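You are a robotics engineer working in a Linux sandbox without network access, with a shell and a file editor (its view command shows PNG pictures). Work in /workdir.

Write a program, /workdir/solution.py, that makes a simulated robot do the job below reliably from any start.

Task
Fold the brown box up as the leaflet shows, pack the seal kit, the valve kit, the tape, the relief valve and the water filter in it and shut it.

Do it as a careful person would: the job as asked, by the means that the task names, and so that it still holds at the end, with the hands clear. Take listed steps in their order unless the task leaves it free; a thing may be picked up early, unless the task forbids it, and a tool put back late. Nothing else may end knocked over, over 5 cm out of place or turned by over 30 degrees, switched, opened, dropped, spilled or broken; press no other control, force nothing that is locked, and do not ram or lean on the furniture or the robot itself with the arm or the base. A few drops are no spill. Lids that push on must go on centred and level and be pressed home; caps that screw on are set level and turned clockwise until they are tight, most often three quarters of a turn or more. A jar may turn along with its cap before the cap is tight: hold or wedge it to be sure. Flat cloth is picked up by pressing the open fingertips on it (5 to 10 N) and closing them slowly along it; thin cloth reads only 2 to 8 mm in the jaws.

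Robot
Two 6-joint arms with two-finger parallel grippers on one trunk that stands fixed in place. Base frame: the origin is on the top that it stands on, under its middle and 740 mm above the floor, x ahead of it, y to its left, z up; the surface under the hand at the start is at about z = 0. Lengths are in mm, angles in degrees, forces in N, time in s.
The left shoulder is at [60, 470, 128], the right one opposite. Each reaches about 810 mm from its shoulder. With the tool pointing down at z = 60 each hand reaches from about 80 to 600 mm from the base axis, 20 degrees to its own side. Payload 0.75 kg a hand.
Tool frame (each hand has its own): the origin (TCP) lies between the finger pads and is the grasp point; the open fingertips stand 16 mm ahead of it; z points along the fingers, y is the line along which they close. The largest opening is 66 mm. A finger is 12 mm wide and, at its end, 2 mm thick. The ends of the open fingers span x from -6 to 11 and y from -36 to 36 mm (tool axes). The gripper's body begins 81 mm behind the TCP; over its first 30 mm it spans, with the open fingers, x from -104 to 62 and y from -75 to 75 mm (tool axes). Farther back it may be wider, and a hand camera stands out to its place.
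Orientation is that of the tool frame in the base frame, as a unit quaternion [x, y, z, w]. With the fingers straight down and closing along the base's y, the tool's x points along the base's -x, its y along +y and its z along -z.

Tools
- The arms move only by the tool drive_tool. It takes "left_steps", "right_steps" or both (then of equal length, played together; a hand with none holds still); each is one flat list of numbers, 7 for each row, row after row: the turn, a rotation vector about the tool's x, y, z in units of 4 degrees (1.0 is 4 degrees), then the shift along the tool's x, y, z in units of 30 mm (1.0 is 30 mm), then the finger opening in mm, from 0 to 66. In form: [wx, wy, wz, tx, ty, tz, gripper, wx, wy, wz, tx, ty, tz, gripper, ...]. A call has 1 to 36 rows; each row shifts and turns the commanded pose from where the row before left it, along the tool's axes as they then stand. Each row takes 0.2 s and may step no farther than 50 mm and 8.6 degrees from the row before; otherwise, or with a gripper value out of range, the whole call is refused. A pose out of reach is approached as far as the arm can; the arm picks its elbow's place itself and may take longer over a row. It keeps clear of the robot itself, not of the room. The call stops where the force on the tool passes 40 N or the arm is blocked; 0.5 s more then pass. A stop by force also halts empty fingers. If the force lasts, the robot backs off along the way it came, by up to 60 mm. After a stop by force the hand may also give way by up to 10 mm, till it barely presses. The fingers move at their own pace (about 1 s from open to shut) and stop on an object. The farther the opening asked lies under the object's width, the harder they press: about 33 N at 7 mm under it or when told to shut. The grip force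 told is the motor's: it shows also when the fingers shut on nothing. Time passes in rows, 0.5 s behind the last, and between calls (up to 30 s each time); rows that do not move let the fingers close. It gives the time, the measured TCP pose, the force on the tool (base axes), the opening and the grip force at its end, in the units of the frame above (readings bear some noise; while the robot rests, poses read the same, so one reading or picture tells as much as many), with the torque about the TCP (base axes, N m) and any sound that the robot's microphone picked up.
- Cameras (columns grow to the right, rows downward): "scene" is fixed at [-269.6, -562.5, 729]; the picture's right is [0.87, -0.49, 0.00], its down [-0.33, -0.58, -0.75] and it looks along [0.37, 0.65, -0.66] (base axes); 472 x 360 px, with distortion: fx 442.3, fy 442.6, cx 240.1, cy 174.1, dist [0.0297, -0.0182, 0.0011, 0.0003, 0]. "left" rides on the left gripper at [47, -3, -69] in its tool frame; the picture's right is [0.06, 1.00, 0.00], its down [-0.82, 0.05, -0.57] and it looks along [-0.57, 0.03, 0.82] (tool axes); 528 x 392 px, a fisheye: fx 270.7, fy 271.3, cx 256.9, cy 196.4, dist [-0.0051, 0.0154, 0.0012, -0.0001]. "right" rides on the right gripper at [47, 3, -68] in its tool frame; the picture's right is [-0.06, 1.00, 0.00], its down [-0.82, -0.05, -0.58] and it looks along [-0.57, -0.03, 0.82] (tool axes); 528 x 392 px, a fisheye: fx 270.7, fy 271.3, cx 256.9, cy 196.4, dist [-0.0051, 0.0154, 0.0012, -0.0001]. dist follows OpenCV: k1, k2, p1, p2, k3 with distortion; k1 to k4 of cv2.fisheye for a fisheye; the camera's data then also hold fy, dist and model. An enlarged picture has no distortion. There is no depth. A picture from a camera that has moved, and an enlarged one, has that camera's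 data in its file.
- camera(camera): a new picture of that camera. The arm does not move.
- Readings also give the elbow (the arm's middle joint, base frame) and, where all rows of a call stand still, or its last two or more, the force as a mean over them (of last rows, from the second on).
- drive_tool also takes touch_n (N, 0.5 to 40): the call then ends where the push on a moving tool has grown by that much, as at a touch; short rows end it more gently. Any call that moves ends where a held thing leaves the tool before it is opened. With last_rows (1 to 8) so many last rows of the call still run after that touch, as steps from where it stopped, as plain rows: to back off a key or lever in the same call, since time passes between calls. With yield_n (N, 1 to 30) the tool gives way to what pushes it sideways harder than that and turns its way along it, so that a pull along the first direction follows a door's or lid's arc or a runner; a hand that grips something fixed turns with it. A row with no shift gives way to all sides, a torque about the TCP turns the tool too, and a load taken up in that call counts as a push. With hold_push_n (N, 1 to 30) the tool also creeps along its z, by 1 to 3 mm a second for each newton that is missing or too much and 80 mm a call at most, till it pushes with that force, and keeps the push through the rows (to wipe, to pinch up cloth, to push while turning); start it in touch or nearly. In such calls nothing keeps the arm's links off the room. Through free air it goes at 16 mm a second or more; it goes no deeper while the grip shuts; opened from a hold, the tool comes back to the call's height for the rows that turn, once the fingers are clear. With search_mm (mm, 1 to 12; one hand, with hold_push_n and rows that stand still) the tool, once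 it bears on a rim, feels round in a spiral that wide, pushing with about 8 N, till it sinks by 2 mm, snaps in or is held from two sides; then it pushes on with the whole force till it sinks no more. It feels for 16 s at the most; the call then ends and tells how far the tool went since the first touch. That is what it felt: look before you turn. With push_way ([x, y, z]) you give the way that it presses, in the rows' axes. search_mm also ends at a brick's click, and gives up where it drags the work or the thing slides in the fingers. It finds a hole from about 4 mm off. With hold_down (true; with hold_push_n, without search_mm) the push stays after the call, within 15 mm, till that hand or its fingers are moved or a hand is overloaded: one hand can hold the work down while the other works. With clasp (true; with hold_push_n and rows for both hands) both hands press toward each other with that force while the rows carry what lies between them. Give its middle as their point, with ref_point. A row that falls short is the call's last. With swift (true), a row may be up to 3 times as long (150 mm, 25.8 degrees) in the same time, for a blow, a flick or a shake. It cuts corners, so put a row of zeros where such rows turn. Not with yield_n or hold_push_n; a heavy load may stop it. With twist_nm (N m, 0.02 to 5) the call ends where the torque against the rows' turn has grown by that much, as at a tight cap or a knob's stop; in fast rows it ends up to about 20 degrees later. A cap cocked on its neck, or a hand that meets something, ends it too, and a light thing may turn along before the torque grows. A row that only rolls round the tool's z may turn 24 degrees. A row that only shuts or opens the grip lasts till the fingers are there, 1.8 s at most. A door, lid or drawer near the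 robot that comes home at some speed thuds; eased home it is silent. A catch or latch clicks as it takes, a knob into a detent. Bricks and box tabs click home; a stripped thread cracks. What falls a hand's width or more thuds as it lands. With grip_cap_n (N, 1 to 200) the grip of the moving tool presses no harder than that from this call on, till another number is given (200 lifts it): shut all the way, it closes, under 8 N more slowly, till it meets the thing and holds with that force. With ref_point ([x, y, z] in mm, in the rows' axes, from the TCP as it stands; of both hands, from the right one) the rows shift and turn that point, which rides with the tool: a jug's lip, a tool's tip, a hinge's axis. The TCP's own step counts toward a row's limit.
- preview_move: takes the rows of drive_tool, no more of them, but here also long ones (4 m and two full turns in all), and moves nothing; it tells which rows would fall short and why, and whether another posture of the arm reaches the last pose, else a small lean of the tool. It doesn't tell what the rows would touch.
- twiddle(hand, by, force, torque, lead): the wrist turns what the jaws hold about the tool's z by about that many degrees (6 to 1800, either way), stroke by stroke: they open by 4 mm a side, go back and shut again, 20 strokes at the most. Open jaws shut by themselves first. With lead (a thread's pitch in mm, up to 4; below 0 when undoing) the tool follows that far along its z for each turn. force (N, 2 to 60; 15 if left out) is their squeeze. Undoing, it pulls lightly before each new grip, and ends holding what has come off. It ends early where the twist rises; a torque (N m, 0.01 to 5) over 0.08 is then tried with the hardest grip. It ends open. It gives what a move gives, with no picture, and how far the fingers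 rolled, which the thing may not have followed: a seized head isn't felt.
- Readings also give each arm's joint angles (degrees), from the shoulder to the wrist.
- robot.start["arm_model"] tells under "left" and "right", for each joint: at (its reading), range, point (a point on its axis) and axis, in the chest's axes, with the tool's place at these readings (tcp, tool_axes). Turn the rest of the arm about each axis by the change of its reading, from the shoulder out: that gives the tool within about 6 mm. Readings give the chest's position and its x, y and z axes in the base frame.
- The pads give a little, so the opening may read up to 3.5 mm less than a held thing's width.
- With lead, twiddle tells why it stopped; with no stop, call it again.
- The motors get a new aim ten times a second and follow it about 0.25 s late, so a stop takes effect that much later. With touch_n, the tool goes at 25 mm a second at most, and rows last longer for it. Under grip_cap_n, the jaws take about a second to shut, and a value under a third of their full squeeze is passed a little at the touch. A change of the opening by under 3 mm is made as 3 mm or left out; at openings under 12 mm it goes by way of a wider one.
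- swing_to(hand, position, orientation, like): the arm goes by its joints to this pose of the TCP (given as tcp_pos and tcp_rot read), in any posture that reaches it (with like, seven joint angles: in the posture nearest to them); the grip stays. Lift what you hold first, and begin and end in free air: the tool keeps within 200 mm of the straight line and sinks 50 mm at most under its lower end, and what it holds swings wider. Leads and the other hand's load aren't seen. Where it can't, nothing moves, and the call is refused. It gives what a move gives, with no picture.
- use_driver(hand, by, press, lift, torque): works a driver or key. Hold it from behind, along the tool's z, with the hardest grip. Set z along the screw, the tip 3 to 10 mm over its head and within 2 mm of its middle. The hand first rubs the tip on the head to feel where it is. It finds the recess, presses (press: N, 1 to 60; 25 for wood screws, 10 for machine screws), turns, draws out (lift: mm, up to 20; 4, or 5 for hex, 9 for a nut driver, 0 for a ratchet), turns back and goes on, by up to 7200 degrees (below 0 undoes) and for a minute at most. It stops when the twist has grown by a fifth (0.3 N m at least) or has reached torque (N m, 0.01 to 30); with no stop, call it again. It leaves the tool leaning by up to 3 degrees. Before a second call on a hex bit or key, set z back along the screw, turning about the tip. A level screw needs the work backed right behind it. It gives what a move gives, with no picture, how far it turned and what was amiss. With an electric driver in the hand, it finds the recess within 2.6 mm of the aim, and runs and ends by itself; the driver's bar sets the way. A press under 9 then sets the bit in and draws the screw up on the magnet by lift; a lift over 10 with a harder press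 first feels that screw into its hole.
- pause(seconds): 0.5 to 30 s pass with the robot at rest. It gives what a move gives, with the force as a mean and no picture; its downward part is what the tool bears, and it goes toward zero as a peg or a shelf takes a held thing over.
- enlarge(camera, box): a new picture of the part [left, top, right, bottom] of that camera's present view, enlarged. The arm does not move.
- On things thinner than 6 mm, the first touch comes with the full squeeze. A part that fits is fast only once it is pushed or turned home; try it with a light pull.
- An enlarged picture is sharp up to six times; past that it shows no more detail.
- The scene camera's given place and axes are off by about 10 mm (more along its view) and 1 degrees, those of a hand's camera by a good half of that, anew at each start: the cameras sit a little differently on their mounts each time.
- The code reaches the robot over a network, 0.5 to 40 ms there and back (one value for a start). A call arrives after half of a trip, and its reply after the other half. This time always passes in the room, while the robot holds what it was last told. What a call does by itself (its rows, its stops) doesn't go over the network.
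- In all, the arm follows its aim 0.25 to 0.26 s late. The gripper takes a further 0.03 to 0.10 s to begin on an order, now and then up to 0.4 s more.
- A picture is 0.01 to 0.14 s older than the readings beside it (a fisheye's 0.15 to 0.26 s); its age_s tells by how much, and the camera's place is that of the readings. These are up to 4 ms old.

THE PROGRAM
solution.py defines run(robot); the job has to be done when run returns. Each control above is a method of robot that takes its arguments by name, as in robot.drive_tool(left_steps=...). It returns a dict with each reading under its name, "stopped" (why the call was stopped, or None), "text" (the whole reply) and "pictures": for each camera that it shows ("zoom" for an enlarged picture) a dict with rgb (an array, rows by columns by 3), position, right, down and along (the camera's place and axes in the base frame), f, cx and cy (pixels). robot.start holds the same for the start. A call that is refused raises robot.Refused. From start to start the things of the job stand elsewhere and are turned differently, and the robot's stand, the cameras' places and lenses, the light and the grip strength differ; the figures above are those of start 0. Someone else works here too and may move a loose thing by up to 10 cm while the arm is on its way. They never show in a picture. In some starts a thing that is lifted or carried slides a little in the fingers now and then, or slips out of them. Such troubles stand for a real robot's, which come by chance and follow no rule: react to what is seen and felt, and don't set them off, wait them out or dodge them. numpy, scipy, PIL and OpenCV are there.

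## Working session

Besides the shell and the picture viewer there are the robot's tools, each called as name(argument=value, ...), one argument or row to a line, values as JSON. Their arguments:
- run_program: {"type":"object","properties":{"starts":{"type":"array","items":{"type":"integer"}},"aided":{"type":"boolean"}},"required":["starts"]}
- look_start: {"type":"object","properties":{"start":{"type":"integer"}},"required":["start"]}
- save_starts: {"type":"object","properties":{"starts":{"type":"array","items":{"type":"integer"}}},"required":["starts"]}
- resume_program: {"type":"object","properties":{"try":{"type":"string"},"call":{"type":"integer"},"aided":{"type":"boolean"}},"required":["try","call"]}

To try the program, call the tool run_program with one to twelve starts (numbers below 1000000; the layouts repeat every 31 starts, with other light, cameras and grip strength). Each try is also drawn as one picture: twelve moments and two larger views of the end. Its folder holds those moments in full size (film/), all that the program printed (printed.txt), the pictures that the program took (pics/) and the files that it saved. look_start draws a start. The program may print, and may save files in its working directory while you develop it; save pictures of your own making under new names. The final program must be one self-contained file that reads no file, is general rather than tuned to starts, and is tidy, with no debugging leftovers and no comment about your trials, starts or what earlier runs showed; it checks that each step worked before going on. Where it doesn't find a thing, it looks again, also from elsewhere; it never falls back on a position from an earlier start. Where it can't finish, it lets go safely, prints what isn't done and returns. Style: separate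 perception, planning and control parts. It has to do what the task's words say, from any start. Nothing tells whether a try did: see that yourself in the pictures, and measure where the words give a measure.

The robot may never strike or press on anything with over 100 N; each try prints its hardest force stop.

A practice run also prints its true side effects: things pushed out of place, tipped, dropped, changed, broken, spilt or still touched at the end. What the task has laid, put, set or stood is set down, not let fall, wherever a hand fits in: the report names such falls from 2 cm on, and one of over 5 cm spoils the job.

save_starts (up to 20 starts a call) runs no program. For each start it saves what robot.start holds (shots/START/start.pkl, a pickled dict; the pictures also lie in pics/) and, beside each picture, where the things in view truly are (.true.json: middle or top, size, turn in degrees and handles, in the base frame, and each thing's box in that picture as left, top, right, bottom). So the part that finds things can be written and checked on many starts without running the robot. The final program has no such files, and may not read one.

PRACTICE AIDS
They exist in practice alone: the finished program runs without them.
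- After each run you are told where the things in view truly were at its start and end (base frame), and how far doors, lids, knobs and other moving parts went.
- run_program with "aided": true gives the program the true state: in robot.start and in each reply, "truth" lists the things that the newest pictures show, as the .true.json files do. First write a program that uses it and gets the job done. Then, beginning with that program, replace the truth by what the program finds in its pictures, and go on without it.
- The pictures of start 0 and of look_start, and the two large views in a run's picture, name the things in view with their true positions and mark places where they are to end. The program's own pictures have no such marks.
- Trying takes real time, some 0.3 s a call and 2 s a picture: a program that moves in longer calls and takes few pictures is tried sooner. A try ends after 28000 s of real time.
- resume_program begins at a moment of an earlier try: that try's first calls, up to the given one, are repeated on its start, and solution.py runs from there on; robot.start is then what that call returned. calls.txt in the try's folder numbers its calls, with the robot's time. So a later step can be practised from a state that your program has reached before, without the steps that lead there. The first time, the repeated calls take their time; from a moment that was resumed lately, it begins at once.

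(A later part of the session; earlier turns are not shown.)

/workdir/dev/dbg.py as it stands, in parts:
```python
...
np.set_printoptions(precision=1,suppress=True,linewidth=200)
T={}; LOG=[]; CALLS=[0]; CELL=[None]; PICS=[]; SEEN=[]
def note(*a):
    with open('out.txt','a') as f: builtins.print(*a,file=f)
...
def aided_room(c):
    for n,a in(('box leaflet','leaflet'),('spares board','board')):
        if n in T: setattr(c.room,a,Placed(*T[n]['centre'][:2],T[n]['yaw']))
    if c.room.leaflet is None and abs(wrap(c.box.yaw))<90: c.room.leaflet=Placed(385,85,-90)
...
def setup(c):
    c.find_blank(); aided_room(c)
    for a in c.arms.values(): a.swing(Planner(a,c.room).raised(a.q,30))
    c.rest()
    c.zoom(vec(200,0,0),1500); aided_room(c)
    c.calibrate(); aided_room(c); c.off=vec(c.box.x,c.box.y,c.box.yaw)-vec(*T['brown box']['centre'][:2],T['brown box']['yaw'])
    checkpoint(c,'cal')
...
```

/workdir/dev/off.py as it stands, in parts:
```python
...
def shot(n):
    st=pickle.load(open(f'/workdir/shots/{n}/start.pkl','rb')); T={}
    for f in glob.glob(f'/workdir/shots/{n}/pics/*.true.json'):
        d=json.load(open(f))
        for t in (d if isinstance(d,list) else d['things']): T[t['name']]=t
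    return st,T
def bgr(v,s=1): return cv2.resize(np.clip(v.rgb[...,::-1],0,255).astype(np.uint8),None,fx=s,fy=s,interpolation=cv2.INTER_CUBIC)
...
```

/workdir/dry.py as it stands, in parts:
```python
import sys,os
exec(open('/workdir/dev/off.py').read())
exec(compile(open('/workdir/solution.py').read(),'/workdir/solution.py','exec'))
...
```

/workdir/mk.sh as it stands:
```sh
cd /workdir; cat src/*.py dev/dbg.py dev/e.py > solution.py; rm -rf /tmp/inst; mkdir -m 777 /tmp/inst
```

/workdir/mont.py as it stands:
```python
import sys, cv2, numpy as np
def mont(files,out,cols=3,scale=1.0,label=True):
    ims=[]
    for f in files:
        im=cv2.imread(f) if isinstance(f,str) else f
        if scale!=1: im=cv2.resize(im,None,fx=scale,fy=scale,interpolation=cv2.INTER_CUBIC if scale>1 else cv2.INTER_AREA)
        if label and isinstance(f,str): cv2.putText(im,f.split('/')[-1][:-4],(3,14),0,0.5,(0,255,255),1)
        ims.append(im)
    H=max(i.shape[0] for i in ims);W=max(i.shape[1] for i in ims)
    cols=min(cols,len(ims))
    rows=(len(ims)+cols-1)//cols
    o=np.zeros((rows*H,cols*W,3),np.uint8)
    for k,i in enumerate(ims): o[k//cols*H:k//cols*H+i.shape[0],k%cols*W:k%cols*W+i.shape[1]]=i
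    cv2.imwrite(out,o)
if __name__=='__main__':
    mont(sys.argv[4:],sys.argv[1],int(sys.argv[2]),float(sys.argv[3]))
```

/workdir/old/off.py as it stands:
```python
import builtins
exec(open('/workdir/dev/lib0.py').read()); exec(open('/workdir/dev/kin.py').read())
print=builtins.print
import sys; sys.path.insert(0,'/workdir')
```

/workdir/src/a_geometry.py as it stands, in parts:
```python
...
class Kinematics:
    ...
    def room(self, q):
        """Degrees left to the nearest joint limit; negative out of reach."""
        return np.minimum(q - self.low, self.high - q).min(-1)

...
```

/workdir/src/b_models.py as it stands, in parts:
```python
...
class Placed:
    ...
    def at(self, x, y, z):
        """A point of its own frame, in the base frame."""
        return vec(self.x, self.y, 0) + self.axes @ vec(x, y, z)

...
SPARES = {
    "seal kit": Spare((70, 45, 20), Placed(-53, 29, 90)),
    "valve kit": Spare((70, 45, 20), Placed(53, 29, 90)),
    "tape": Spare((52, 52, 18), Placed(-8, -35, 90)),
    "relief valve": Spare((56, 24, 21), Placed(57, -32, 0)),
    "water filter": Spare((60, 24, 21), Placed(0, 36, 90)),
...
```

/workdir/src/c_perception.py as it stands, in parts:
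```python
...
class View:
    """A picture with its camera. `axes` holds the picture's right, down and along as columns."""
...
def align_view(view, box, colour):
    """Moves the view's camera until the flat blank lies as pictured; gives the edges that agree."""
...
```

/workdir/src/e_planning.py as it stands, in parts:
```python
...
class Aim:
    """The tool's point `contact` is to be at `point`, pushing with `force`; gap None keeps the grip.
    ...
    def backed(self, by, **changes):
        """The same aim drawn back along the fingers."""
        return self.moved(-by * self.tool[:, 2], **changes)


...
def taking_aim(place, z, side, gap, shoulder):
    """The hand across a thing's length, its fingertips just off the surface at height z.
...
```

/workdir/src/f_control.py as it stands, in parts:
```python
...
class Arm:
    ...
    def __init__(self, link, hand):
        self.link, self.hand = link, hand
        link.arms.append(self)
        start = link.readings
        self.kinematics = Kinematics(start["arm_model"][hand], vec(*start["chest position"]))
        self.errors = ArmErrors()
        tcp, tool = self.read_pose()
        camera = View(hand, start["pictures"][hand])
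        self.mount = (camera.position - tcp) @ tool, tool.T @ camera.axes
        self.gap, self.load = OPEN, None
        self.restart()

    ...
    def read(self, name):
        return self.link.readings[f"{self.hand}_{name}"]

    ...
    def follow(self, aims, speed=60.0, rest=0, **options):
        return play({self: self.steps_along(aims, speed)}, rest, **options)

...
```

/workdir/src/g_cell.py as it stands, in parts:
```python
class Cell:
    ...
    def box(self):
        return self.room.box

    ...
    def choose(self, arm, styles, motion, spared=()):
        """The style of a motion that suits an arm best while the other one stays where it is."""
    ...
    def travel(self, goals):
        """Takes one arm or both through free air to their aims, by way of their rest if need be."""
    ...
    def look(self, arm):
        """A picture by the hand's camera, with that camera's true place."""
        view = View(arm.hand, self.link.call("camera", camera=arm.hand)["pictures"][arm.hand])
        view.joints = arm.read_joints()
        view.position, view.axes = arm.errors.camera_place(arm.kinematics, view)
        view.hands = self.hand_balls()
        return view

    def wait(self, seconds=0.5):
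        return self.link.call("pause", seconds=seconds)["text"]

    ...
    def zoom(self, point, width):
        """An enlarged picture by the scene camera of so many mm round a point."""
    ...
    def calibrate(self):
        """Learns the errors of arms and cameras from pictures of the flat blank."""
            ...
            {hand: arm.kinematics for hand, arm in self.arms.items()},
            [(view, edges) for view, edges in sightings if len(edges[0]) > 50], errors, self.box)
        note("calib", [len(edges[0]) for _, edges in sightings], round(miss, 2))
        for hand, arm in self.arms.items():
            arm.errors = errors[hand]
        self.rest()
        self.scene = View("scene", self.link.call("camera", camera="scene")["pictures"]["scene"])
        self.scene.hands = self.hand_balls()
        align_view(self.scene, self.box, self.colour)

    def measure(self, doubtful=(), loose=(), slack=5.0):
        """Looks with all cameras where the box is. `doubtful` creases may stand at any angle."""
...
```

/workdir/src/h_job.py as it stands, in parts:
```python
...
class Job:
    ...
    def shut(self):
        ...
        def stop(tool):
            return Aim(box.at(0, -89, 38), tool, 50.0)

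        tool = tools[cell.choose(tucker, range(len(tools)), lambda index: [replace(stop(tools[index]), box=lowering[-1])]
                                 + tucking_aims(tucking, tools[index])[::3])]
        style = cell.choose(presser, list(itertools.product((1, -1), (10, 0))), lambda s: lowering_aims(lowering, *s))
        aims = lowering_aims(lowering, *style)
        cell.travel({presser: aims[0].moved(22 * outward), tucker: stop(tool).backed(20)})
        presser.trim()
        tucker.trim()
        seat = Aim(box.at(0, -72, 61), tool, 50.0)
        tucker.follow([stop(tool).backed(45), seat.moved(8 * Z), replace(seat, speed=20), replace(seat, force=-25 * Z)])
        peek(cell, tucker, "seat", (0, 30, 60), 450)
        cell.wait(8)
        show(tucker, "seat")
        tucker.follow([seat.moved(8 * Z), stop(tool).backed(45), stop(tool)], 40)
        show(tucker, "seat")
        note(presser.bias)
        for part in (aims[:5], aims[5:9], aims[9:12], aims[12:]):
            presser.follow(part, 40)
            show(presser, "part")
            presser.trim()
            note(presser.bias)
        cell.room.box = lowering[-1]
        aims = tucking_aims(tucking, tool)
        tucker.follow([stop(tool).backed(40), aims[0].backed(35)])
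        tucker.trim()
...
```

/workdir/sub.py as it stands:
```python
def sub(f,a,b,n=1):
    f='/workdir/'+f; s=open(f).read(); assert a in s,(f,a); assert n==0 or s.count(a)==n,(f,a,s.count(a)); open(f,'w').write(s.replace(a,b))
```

View /tmp/m.png

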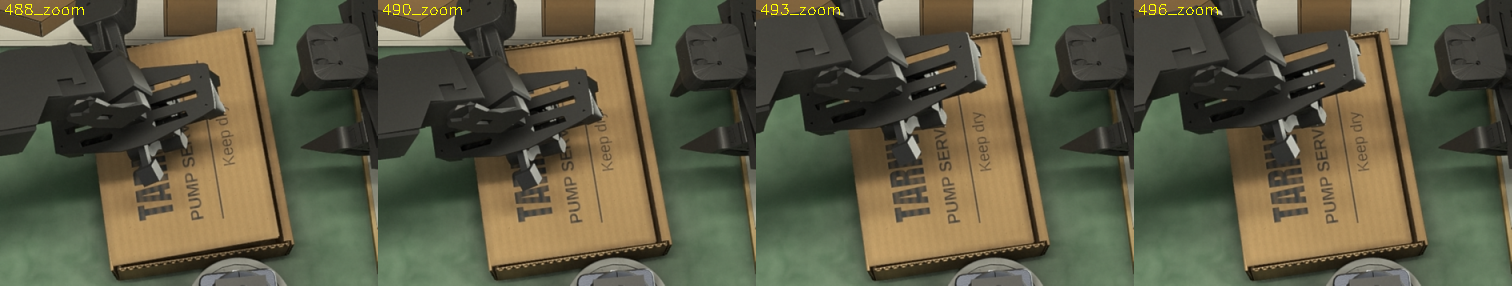

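```bash
cd /workdir
python3 - <<'E'
s=open('src/h_job.py').read()
a=s.index('        seat = Aim('); b=s.index('        for part in (aims[:5]')
s=s[:a]+'        tucker.follow([stop(tool)], 40)\n'+s[b:]
s=s.replace('            note(presser.bias)\n','')
open('src/h_job.py','w').write(s)
E
cp -r src src_v1; cat src/c_perception.py; cat dev/off.py
```

```text
# ======================================================================================
# Perception
# ======================================================================================

class View:
    """A picture with its camera. `axes` holds the picture's right, down and along as columns."""

    def __init__(self, camera, picture):
        self.camera = camera
        self.rgb = cv2.GaussianBlur(np.asarray(picture["rgb"], np.float32), (0, 0), 0.7)
        self.position = np.array(picture["position"], float)
        self.axes = np.array([picture["right"], picture["down"], picture["along"]], float).T
        self.told = self.position, self.axes
        self.focal = vec(picture["f"], picture.get("fy", picture["f"]))
        self.centre = vec(picture["cx"], picture["cy"])
        self.fisheye = picture.get("model") == "fisheye"
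        self.distortion = picture.get("dist", np.zeros(5))
        self.joints = None                          # of the arm that carries the camera, as read
        self.hands = np.empty((0, 3)), np.empty(0)  # balls that may hide things

    def project(self, points, place=None):
        position, axes = place or (self.position, self.axes)
        seen = (points - position) @ axes
        k = self.distortion
        if self.fisheye:
            radius = np.hypot(seen[..., :1], seen[..., 1:2]) + 1e-9
            angle = np.arctan2(radius, seen[..., 2:])
            flat = seen[..., :2] / radius * angle * np.polyval([k[3], k[2], k[1], k[0], 1], angle ** 2)
        else:
            flat = np.clip(seen[..., :2] / np.maximum(seen[..., 2:], 1.0), -1.1, 1.1)
            r2 = (flat ** 2).sum(-1, keepdims=True)
            skew = vec(k[3], k[2])
            flat = flat * (np.polyval([k[4], k[1], k[0], 1], r2) + 2 * (flat @ skew)[..., None]) + r2 * skew
        return flat * self.focal + self.centre

    def covers(self, pixels, margin=0):
        height, width = self.rgb.shape[:2]
        return ((pixels >= margin) & (pixels <= vec(width, height) - 1 - margin)).all(-1)

    def colours(self, pixels):
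        """Colours at a two-dimensional array of pixels."""
        return cv2.remap(self.rgb, pixels.astype(np.float32), None, cv2.INTER_LINEAR)

    def behind_hands(self, points, margin=2.0):
        centres, radii = self.hands
        centres = centres - self.position
        apart = np.linalg.norm(centres, axis=1) > radii + 12
        centres, radii = centres[apart], radii[apart]
        rays = points - self.position
        along = unit(rays) @ centres.T
        aside = (centres ** 2).sum(1) - along ** 2
        nearer = (along > 0) & (along < np.linalg.norm(rays, axis=-1, keepdims=True) + radii)
        return (nearer & (aside < (radii + margin) ** 2)).any(-1)


def chroma(rgb):
    """Redness and warmth: the logarithms of red over green and of green over blue."""
    logs = np.log(np.maximum(rgb, 0) + 6)
    return logs[..., :2] - logs[..., 1:]


class CardColour:
    """Tells brown card from other things; learns the colour cast of each camera."""

    PLAIN = vec(0.15, 0.30)
    SPREAD = vec(0.11, 0.24)

    def __init__(self):
        self.learnt = {}

    def matches(self, view, rgb):
        off = (chroma(rgb) - self.learnt.get(view.camera, self.PLAIN)) / self.SPREAD
        return (np.abs(off).max(-1) < 1) & (rgb[..., 0] > 42)

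    def learn(self, view, box):
        """Takes the colour from where the flat blank lies in the picture."""
        spots = np.array([box.at(x, y, CARD) for x in range(-90, 91, 12) for y in range(-170, 250, 12)])
        pixels = view.project(spots)
        rgb = view.colours(pixels[None])[0][view.covers(pixels)]
        rgb = rgb[(rgb[:, 0] > 70) & (chroma(rgb)[:, 0] > -0.05)]
        if len(rgb) > 40:
            self.learnt[view.camera] = np.median(chroma(rgb), 0)


def table_grid(centre, reach, cell, height):
    steps = np.arange(-reach, reach + 1, cell)
    xs, ys = np.meshgrid(centre[0] + steps, centre[1] + steps)
    return np.dstack([xs, ys, np.full(xs.shape, float(height))])


def search_blank(view, colour, centre, reach, yaws):
    """The rough place of the flat blank, and the share of it that is seen there."""
    cell, half = 4, 92
    pixels = view.project(table_grid(centre, reach + half * cell, cell, CARD))
    rgb = view.colours(pixels)
    card = colour.matches(view, rgb) & (rgb[..., 0] > 70)
    evidence = np.where(card, 1.0, -1.0 * (chroma(rgb)[..., 0] < -0.15)) * view.covers(pixels)
    best = None, -1.0
    for yaw in yaws:
        shape = np.zeros((2 * half + 1,) * 2, np.uint8)
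        for panel in PANELS.values():
            corners = np.array(panel.outline) @ turn(Z, yaw)[:2, :2].T / cell + half
            cv2.fillPoly(shape, [np.round(corners * 16).astype(np.int32)], 1, shift=4)
        pattern = 2.0 * shape - cv2.dilate(shape, np.ones((11, 11)))
        match = cv2.matchTemplate(evidence.astype(np.float32), pattern.astype(np.float32), cv2.TM_CCORR)
        _, score, _, place = cv2.minMaxLoc(match / shape.sum())
        if score > best[1]:
            best = Box(*(centre[:2] + cell * vec(*place) - reach), float(yaw)), score
    return best


class Edges:
    """Sample points along the cut edges of the card, on both of its faces."""

    def __init__(self):
        rows = []
        for index, (name, panel) in enumerate(PANELS.items()):
            for outline in [panel.outline] + (SLOTS if name == "base" else []):
                for start, end in zip(np.array(outline), np.roll(outline, -1, 0)):
                    length = np.linalg.norm(end - start)
                    along = (end - start) / length
                    out = vec(along[1], -along[0])
                    out *= np.sign(outline_distance(outline, (start + end) / 2 + 0.3 * out))
                    out *= -1 if outline in SLOTS else 1
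                    for way in np.linspace(2.5, length - 2.5, int(length / 5)):
                        point = start + way * along
                        if outline in SLOTS or not self.on_card(point + out):
                            rows += [(index, *point, z, *out, 0) for z in (0, CARD)]
        rows = np.array(rows)
        self.panel, self.points, self.out = rows[:, 0].astype(int), rows[:, 1:4], rows[:, 4:]

    @staticmethod
    def on_card(point):
        return any(outline_distance(panel.outline, point) < 0 for panel in PANELS.values())

    def place(self, box, which=slice(None)):
        """The samples in the base frame, and the orientations of their panels."""
        frames = box.frames
        rotation = np.array([frames[name][0] for name in PANELS])[self.panel[which]]
        shift = np.array([frames[name][1] for name in PANELS])[self.panel[which]]
        return np.einsum("nij,nj->ni", rotation, self.points[which]) + shift, rotation

    def expect(self, view, box, wanted=True):
        """The samples that the view should show, their pixels and the outward normals there."""
        points, rotation = self.place(box)
        face = rotation[:, :, 2] * np.where(self.points[:, 2:] > 0, 1, -1)
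        pixels = view.project(points)
        facing = (unit(view.position - points) * face).sum(1) > 0.12
        which = np.flatnonzero(wanted & facing & view.covers(pixels, 6))
        which = which[~view.behind_hands(points[which])]
        which = which[~behind_card(view, box, points[which], self.panel[which])]
        points, pixels = points[which], pixels[which]
        out = np.einsum("nij,nj->ni", rotation[which], self.out[which])
        along = view.project(points + 0.5 * np.cross(out, face[which])) - pixels
        normal = unit(along[:, ::-1] * vec(1, -1))
        normal *= np.sign(((view.project(points + 0.5 * out) - pixels) * normal).sum(1))[:, None]
        return which, pixels, normal

    def find(self, view, box, colour, reach):
        return self.trace(view, self.expect(view, box), colour, reach)

    @staticmethod
    def trace(view, samples, colour, reach):
        """Those of the expected samples where card really ends within `reach` pixels, and where."""
        which, pixels, normal = samples
        if not len(which):
            return which, pixels, normal
        offsets = np.arange(-reach - 3, reach + 3.01, 0.5)
        rgb = view.colours(pixels[:, None] + offsets[:, None] * normal[:, None])
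        red, redness = rgb[..., 0], chroma(rgb)[..., 0]
        fall = red[:, 5:-7] - red[:, 7:-5]
        darker = np.minimum(red[:, 9:-3], red[:, 12:]) < 0.62 * red[:, :-12]
        ends = colour.matches(view, rgb[:, :-12]) & (darker | (redness[:, :-12] - redness[:, 12:] > 0.13))
        ends &= (fall > 4) & (fall >= np.roll(fall, 1, 1)) & (fall > np.roll(fall, -1, 1))
        ends[:, [0, -1]] = False
        found = np.flatnonzero(ends.any(1))
        best = np.where(ends[found], np.abs(offsets[6:-6]), np.inf).argmin(1)
        before, peak, after = (fall[found, best + k] for k in (-1, 0, 1))
        offset = offsets[6:-6][best] + 0.25 * (before - after) / (before - 2 * peak + after - 1e-6)
        return which[found], pixels[found] + offset[:, None] * normal[found], normal[found]


def behind_card(view, box, points, own_panel):
    hidden = np.zeros(len(points), bool)
    frames = box.frames
    for index, (name, panel) in enumerate(PANELS.items()):
        rotation, shift = frames[name]
        eye, far = (view.position - shift) @ rotation, (points - shift) @ rotation
        beyond = (far[:, 2] - CARD / 2) * -np.sign(eye[2] - CARD / 2)
        crossing = np.flatnonzero((beyond > 0) & (own_panel != index))
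        share = (CARD / 2 - eye[2]) / (far[crossing, 2:] - eye[2])
        hidden[crossing] |= outline_distance(panel.outline, eye + share * (far[crossing] - eye)) < 1.0
    return hidden


EDGES = Edges()


def robust_fit(misses, guess, mean, spread, scale):
    """Gauss-Newton fit with Cauchy weights and a normal prior; gives values and their spreads."""
    values = np.array(guess, float)
    for _ in range(2):
        miss = misses(values)
        slope = np.array([(misses(values + 0.01 * e) - miss) / 0.01 for e in np.eye(len(values))]).T
        step = np.zeros(len(values))
        for _ in range(6):
            weight = 1 / (scale ** 2 + (miss + slope @ step) ** 2) / 4
            normal = slope.T * weight @ slope + np.diag(spread ** -2.0)
            step = np.linalg.solve(normal, (mean - values) / spread ** 2 - slope.T @ (weight * miss))
        values += step
    return values, np.sqrt(np.diag(np.linalg.inv(normal)))


def edge_misses(view, box, found, place=None):
    which, pixels, normal = found
    return ((view.project(EDGES.place(box, which)[0], place) - pixels) * normal).sum(1)


def align_view(view, box, colour):
    """Moves the view's camera until the flat blank lies as pictured; gives the edges that agree."""
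    colour.learn(view, box)
    rough, _ = search_blank(view, colour, vec(box.x, box.y), 72, box.yaw + np.arange(-8, 9, 2))
    rotation = turn(Z, box.yaw - rough.yaw)
    view.position = box.at(0, 0, 0) + rotation @ (view.position - rough.at(0, 0, 0))
    view.axes = rotation @ view.axes
    position, axes, change = view.position, view.axes, np.zeros(6)

    def place(values):
        return position + values[:3], from_rotvec(values[3:]) @ axes

    for reach in (20, 12, 6, 3):
        found = EDGES.find(view, box, colour, reach)
        change, _ = robust_fit(lambda values: edge_misses(view, box, found, place(values)),
                               change, np.zeros(6), vec(20, 20, 20, 4, 4, 4), reach / 6)
        view.position, view.axes = place(change)
    agree = np.abs(edge_misses(view, box, found)) < 1.0
    return tuple(part[agree] for part in found)


def agreement(views, box, colour, panels, reach=4):
    """How many edge samples of these panels the views should show, and how many they do show."""
    indices = [list(PANELS).index(name) for name in panels]
    expected = found = 0
    for view in views:
        samples = EDGES.expect(view, box, np.isin(EDGES.panel, indices))
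        expected += len(samples[0])
        found += len(EDGES.trace(view, samples, colour, reach)[0])
    return expected, found


def scan_crease(views, box, colour, name, angles):
    """The box with the crease at that one of the angles which suits the views best."""
    carried = [name]
    for other, panel in PANELS.items():
        if panel.parent in carried:
            carried.append(other)

    def fitness(angle):
        expected, found = agreement(views, box.folded({name: angle}), colour, carried)
        return (found + 1) / (expected + 6) - abs(angle - box.angles[name]) / 1000

    return box.folded({name: float(max(angles, key=fitness))})


def fit_box(views, box, colour, spreads, reaches=(14, 7, 3)):
    """Fits the box's place and creases to the edges in the views.

    `spreads` says how far "x", "y", "yaw" and any crease may be off; the same is given back.
    """
    names = list(spreads)
    mean = np.array([box.angles[name] if name in HINGES else getattr(box, name) for name in names])

    def shaped(values):
        given = dict(zip(names, values))
        place = {name: given.pop(name) for name in names if name not in HINGES}
        return replace(box, **place).folded(given)

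    def misses(values):
        return np.concatenate([edge_misses(view, shaped(values), f) for view, f in zip(views, found)])

    values = mean
    for reach in reaches:
        found = [EDGES.find(view, shaped(values), colour, reach) for view in views]
        values, left = robust_fit(misses, values, mean, np.array(list(spreads.values())), reach / 5)
    return shaped(values), dict(zip(names, left))


def camera_shift(views, mount):
    """How far a hand's camera sits off its told place (tool axes), from where the open fingers show."""
    def border(grown):
        backs = np.linspace(1.5, 16, 6)
        one = np.array([(7.75 + 0.25 * d + grown, 1.5 + 0.41 * d, 16 - d + grown) for d in backs]
                       + [(x, -1.4 * grown, 16) for x in np.linspace(-1, 7, 6)]
                       + [(-1.75 - 0.35 * d, 0.1 * d - 1.5 * grown, 16 - d) for d in backs]) + OPEN / 2 * Y
        return np.vstack([one, one * vec(1, -1, 1)])

    brightness = np.percentile([view.rgb.max(-1) for view in views], 60, axis=0)
    light = np.clip(brightness, 25, 105).astype(np.float32)
    best = ZERO
    for step, reach, grown in ((1.5, 24, 1.0), (0.4, 2.4, 0.5), (0.1, 0.6, 0.3)):
        steps = np.arange(-reach, reach + 0.01, step)
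        shifts = best + np.stack(np.meshgrid(steps, steps, steps), -1).reshape(-1, 1, 3)
        outside, inside = (cv2.remap(light, views[0].project(border(side * grown) - shifts, mount)
                                     .astype(np.float32).reshape(len(steps) ** 2, -1, 2), None, cv2.INTER_LINEAR)
                           for side in (1, -1))
        contrast = (outside - inside).reshape(len(shifts), -1).mean(1)
        best = shifts[contrast.argmax(), 0]
    return best, contrast.max()


@dataclass(frozen=True)
class ArmErrors:
    """How an arm truly differs from its readings: joints, base, camera place and camera turn."""
    values: np.ndarray = field(default_factory=lambda: np.zeros(15))
    SPREAD = vec(1, 1, 1, 3, 3, 3, 1.5, 1.5, 1.5, 0.4, 0.4, 0.4, 0.4, 0.4, 0.4)

    @property
    def joints(self):
        return self.values[:6]

    @property
    def base(self):
        return self.values[6:9]

    def camera_place(self, kinematics, view):
        (told_tcp, tcp), (told_tool, tool) = kinematics.forward([view.joints, view.joints + self.joints])
        position, axes = view.told
        askew = tool @ from_rotvec(self.values[12:])
        from_tip = (position - told_tcp) @ told_tool + self.values[9:12] - TIP
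        return tcp + self.base + tool @ TIP + askew @ from_tip, askew @ told_tool.T @ axes


def fit_arm_errors(kinematics, sightings, errors, box):
    """Refines both arms' errors and the flat blank's place from (view, edges) pairs of the hands."""
    hands = list(errors)

    def unpack(values):
        fitted = {hand: ArmErrors(values[3 + 15 * k:18 + 15 * k]) for k, hand in enumerate(hands)}
        return fitted, Box(*values[:3])

    def misses(values):
        fitted, placed = unpack(values)
        points = EDGES.place(placed)[0]
        places = [fitted[view.camera].camera_place(kinematics[view.camera], view) for view, _ in sightings]
        return np.concatenate([((view.project(points[which], place) - pixels) * normal).sum(1)
                               for (view, (which, pixels, normal)), place in zip(sightings, places)])

    values = mean = np.r_[box.x, box.y, box.yaw, np.concatenate([errors[hand].values for hand in hands])]
    spread = np.r_[30, 30, 5, np.tile(ArmErrors.SPREAD, len(hands))]
    for scale in (10.0, 2.5, 0.7):
        values, _ = robust_fit(misses, values, mean, spread, scale)
    return (*unpack(values), np.median(np.abs(misses(values))))
import sys,glob,pickle,json,time
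sys.path.insert(0,'/workdir')
from mont import mont
for _f in sorted(glob.glob('/workdir/src/*.py')): exec(compile(open(_f).read(),_f,'exec'))
np.set_printoptions(precision=1,suppress=True,linewidth=200)
def shot(n):
    st=pickle.load(open(f'/workdir/shots/{n}/start.pkl','rb')); T={}
    for f in glob.glob(f'/workdir/shots/{n}/pics/*.true.json'):
        d=json.load(open(f))
        for t in (d if isinstance(d,list) else d['things']): T[t['name']]=t
    return st,T
def bgr(v,s=1): return cv2.resize(np.clip(v.rgb[...,::-1],0,255).astype(np.uint8),None,fx=s,fy=s,interpolation=cv2.INTER_CUBIC)
def dots(im,px,c=(0,0,255),s=1,r=1):
    for u in np.reshape(px,(-1,2)):
        if np.abs(u).max()<3000: cv2.circle(im,(int(round((u[0]+.5)*s-.5)),int(round((u[1]+.5)*s-.5))),r,c,-1)
    return im
```

```bash
cd /workdir && ls shots/2/pics; python3 - <<'E'
exec(open('/workdir/dev/off.py').read())
ims=[]
for n in (0,2,11,12,21,25,27,9):
    st,tr=shot(n); v=View('scene',st['pictures']['scene']); im=bgr(v); cv2.putText(im,str(n),(5,20),0,.7,(0,255,255),2); ims.append(cv2.resize(im,(472,360)))
cv2.imwrite('/tmp/m.png',np.vstack([np.hstack(ims[:4]),np.hstack(ims[4:])]))
for n in range(31):
    st,tr=shot(n); p=st['pictures']['scene']; l=tr.get('box leaflet')
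    print(n,np.round(p['position']).astype(int),int(p['f']),l and (l['centre'],l['yaw']),end=' | ' if n%2==0 else '\n')
print(l)
E
```

```text
000_left.json
000_left.png
000_left.true.json
000_right.json
000_right.png
000_right.true.json
000_scene.json
000_scene.png
000_scene.true.json
0 [-270 -562  729] 442 ([395.0, 89.0, 133.0], -90.0) | 1 [-274 -477  846] 398 ([430.0, 74.0, 133.0], -84.0)
2 [ 353   84 1101] 468 None | 3 [-447    4 1431] 491 ([390.0, 80.0, 133.0], -92.0)
4 [-780 -556  881] 491 ([450.0, 85.0, 133.0], -98.0) | 5 [ -92   59 1081] 321 ([433.0, 94.0, 133.0], -82.0)
6 [-681 -802  859] 491 ([458.0, 77.0, 133.0], -86.0) | 7 [-277    6 1068] 471 ([435.0, 44.0, 133.0], -89.0)
8 [-124  297 1086] 429 ([422.0, 87.0, 133.0], -90.0) | 9 [-161  197 1079] 348 ([419.0, 118.0, 133.0], -97.0)
10 [-137  885 1193] 491 ([425.0, 112.0, 133.0], -108.0) | 11 [ 374  254 1007] 447 None
12 [-215  -10 1129] 396 None | 13 [-122  201 1113] 337 ([431.0, 46.0, 133.0], -94.0)
14 [-166  162 1097] 351 ([390.0, 50.0, 133.0], -89.0) | 15 [-203 -624  703] 441 ([432.0, 68.0, 133.0], -94.0)
16 [ 309   79 1051] 411 None | 17 [-153   68 1068] 399 ([385.0, 135.0, 133.0], -95.0)
18 [-214  269 1075] 366 ([395.0, 109.0, 133.0], -97.0) | 19 [-270   27 1038] 491 ([399.0, 113.0, 133.0], -86.0)
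20 [-290   58 1443] 491 ([409.0, 104.0, 133.0], -94.0) | 21 [-162  120 1166] 419 None
22 [-362 -215 1398] 491 ([391.0, 100.0, 133.0], -89.0) | 23 [-149  226 1097] 326 ([404.0, 60.0, 133.0], -101.0)
24 [-178   49 1073] 461 ([411.0, 123.0, 133.0], -98.0) | 25 [-533 1220 1282] 491 ([377.0, 38.0, 133.0], -95.0)
26 [-168 -533  877] 375 ([450.0, 70.0, 133.0], -81.0) | 27 [-316   36 1451] 491 ([410.0, 103.0, 133.0], -84.0)
28 [-307  120 1425] 491 ([430.0, 118.0, 133.0], -75.0) | 29 [-260 -554  735] 424 ([439.0, 106.0, 133.0], -98.0)
30 [-164  153 1081] 391 ([408.0, 80.0, 133.0], -94.0) | {'name': 'box leaflet', 'centre': [408.0, 80.0, 133.0], 'size': [420.0, 193.0, 265.0], 'yaw': -94.0, 'tilt': 0, 'foot_top_z': [0.0, 265.0], 'box': [-57, -16, 142, 199]}
```

View /tmp/m.png

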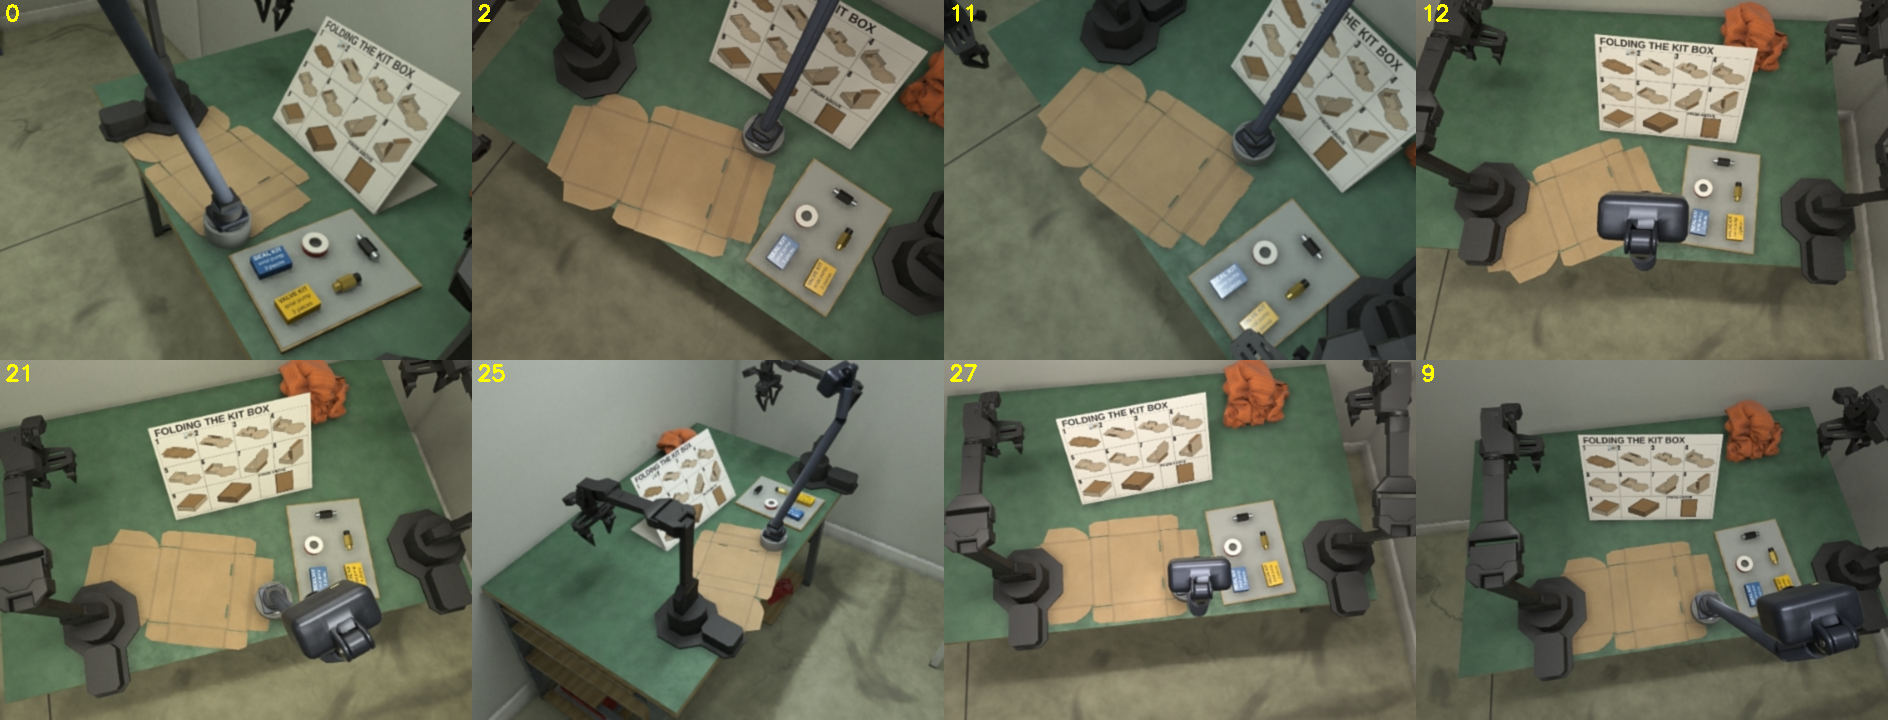

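```bash
cd /workdir && python3 - <<'E'
from sub import sub
sub('src/g_cell.py','''        align_view(self.scene, self.box, self.colour)
''','''        align_view(self.scene, self.box, self.colour)
        return views
''')
sub('dev/dbg.py','c.calibrate(); aided','VIEWS[:]=c.calibrate() or []; aided')
sub('dev/dbg.py','T={}; LOG','VIEWS=[]; T={}; LOG')
E
cat > dev/e.py <<'E'
def exp(c,at):
    setup(c); a=c.front
    def P(v): d=dict(v.__dict__); d['rgb']=np.round(v.rgb).astype(np.uint8); return d
    out={'cal':[P(v) for v in VIEWS],'scene':P(c.scene),'start':P(View('scene',c.link.robot.start['pictures']['scene'])),'rest':P(c.look(a)),'learnt':c.colour.learnt,'off':c.off,'box':(c.box.x,c.box.y,c.box.yaw),'front':a.hand}
    aided_room(c); out['zoom']=P(c.zoom(c.room.board.at(0,0,12),600))
    for n in SPARES:
        p=c.find_spare(n); m=lambda s:[taking_aim(p,12,s,66,a.kinematics.shoulder).backed(75)]
        c.travel({a:m(c.choose(a,(1,-1),m))[0]}); c.wait(); out[n]=P(c.look(a))
    out['T']=dict(T); pickle.dump(out,open('views.pkl','wb'))
E
./mk.sh
```

```text
(no output)
```

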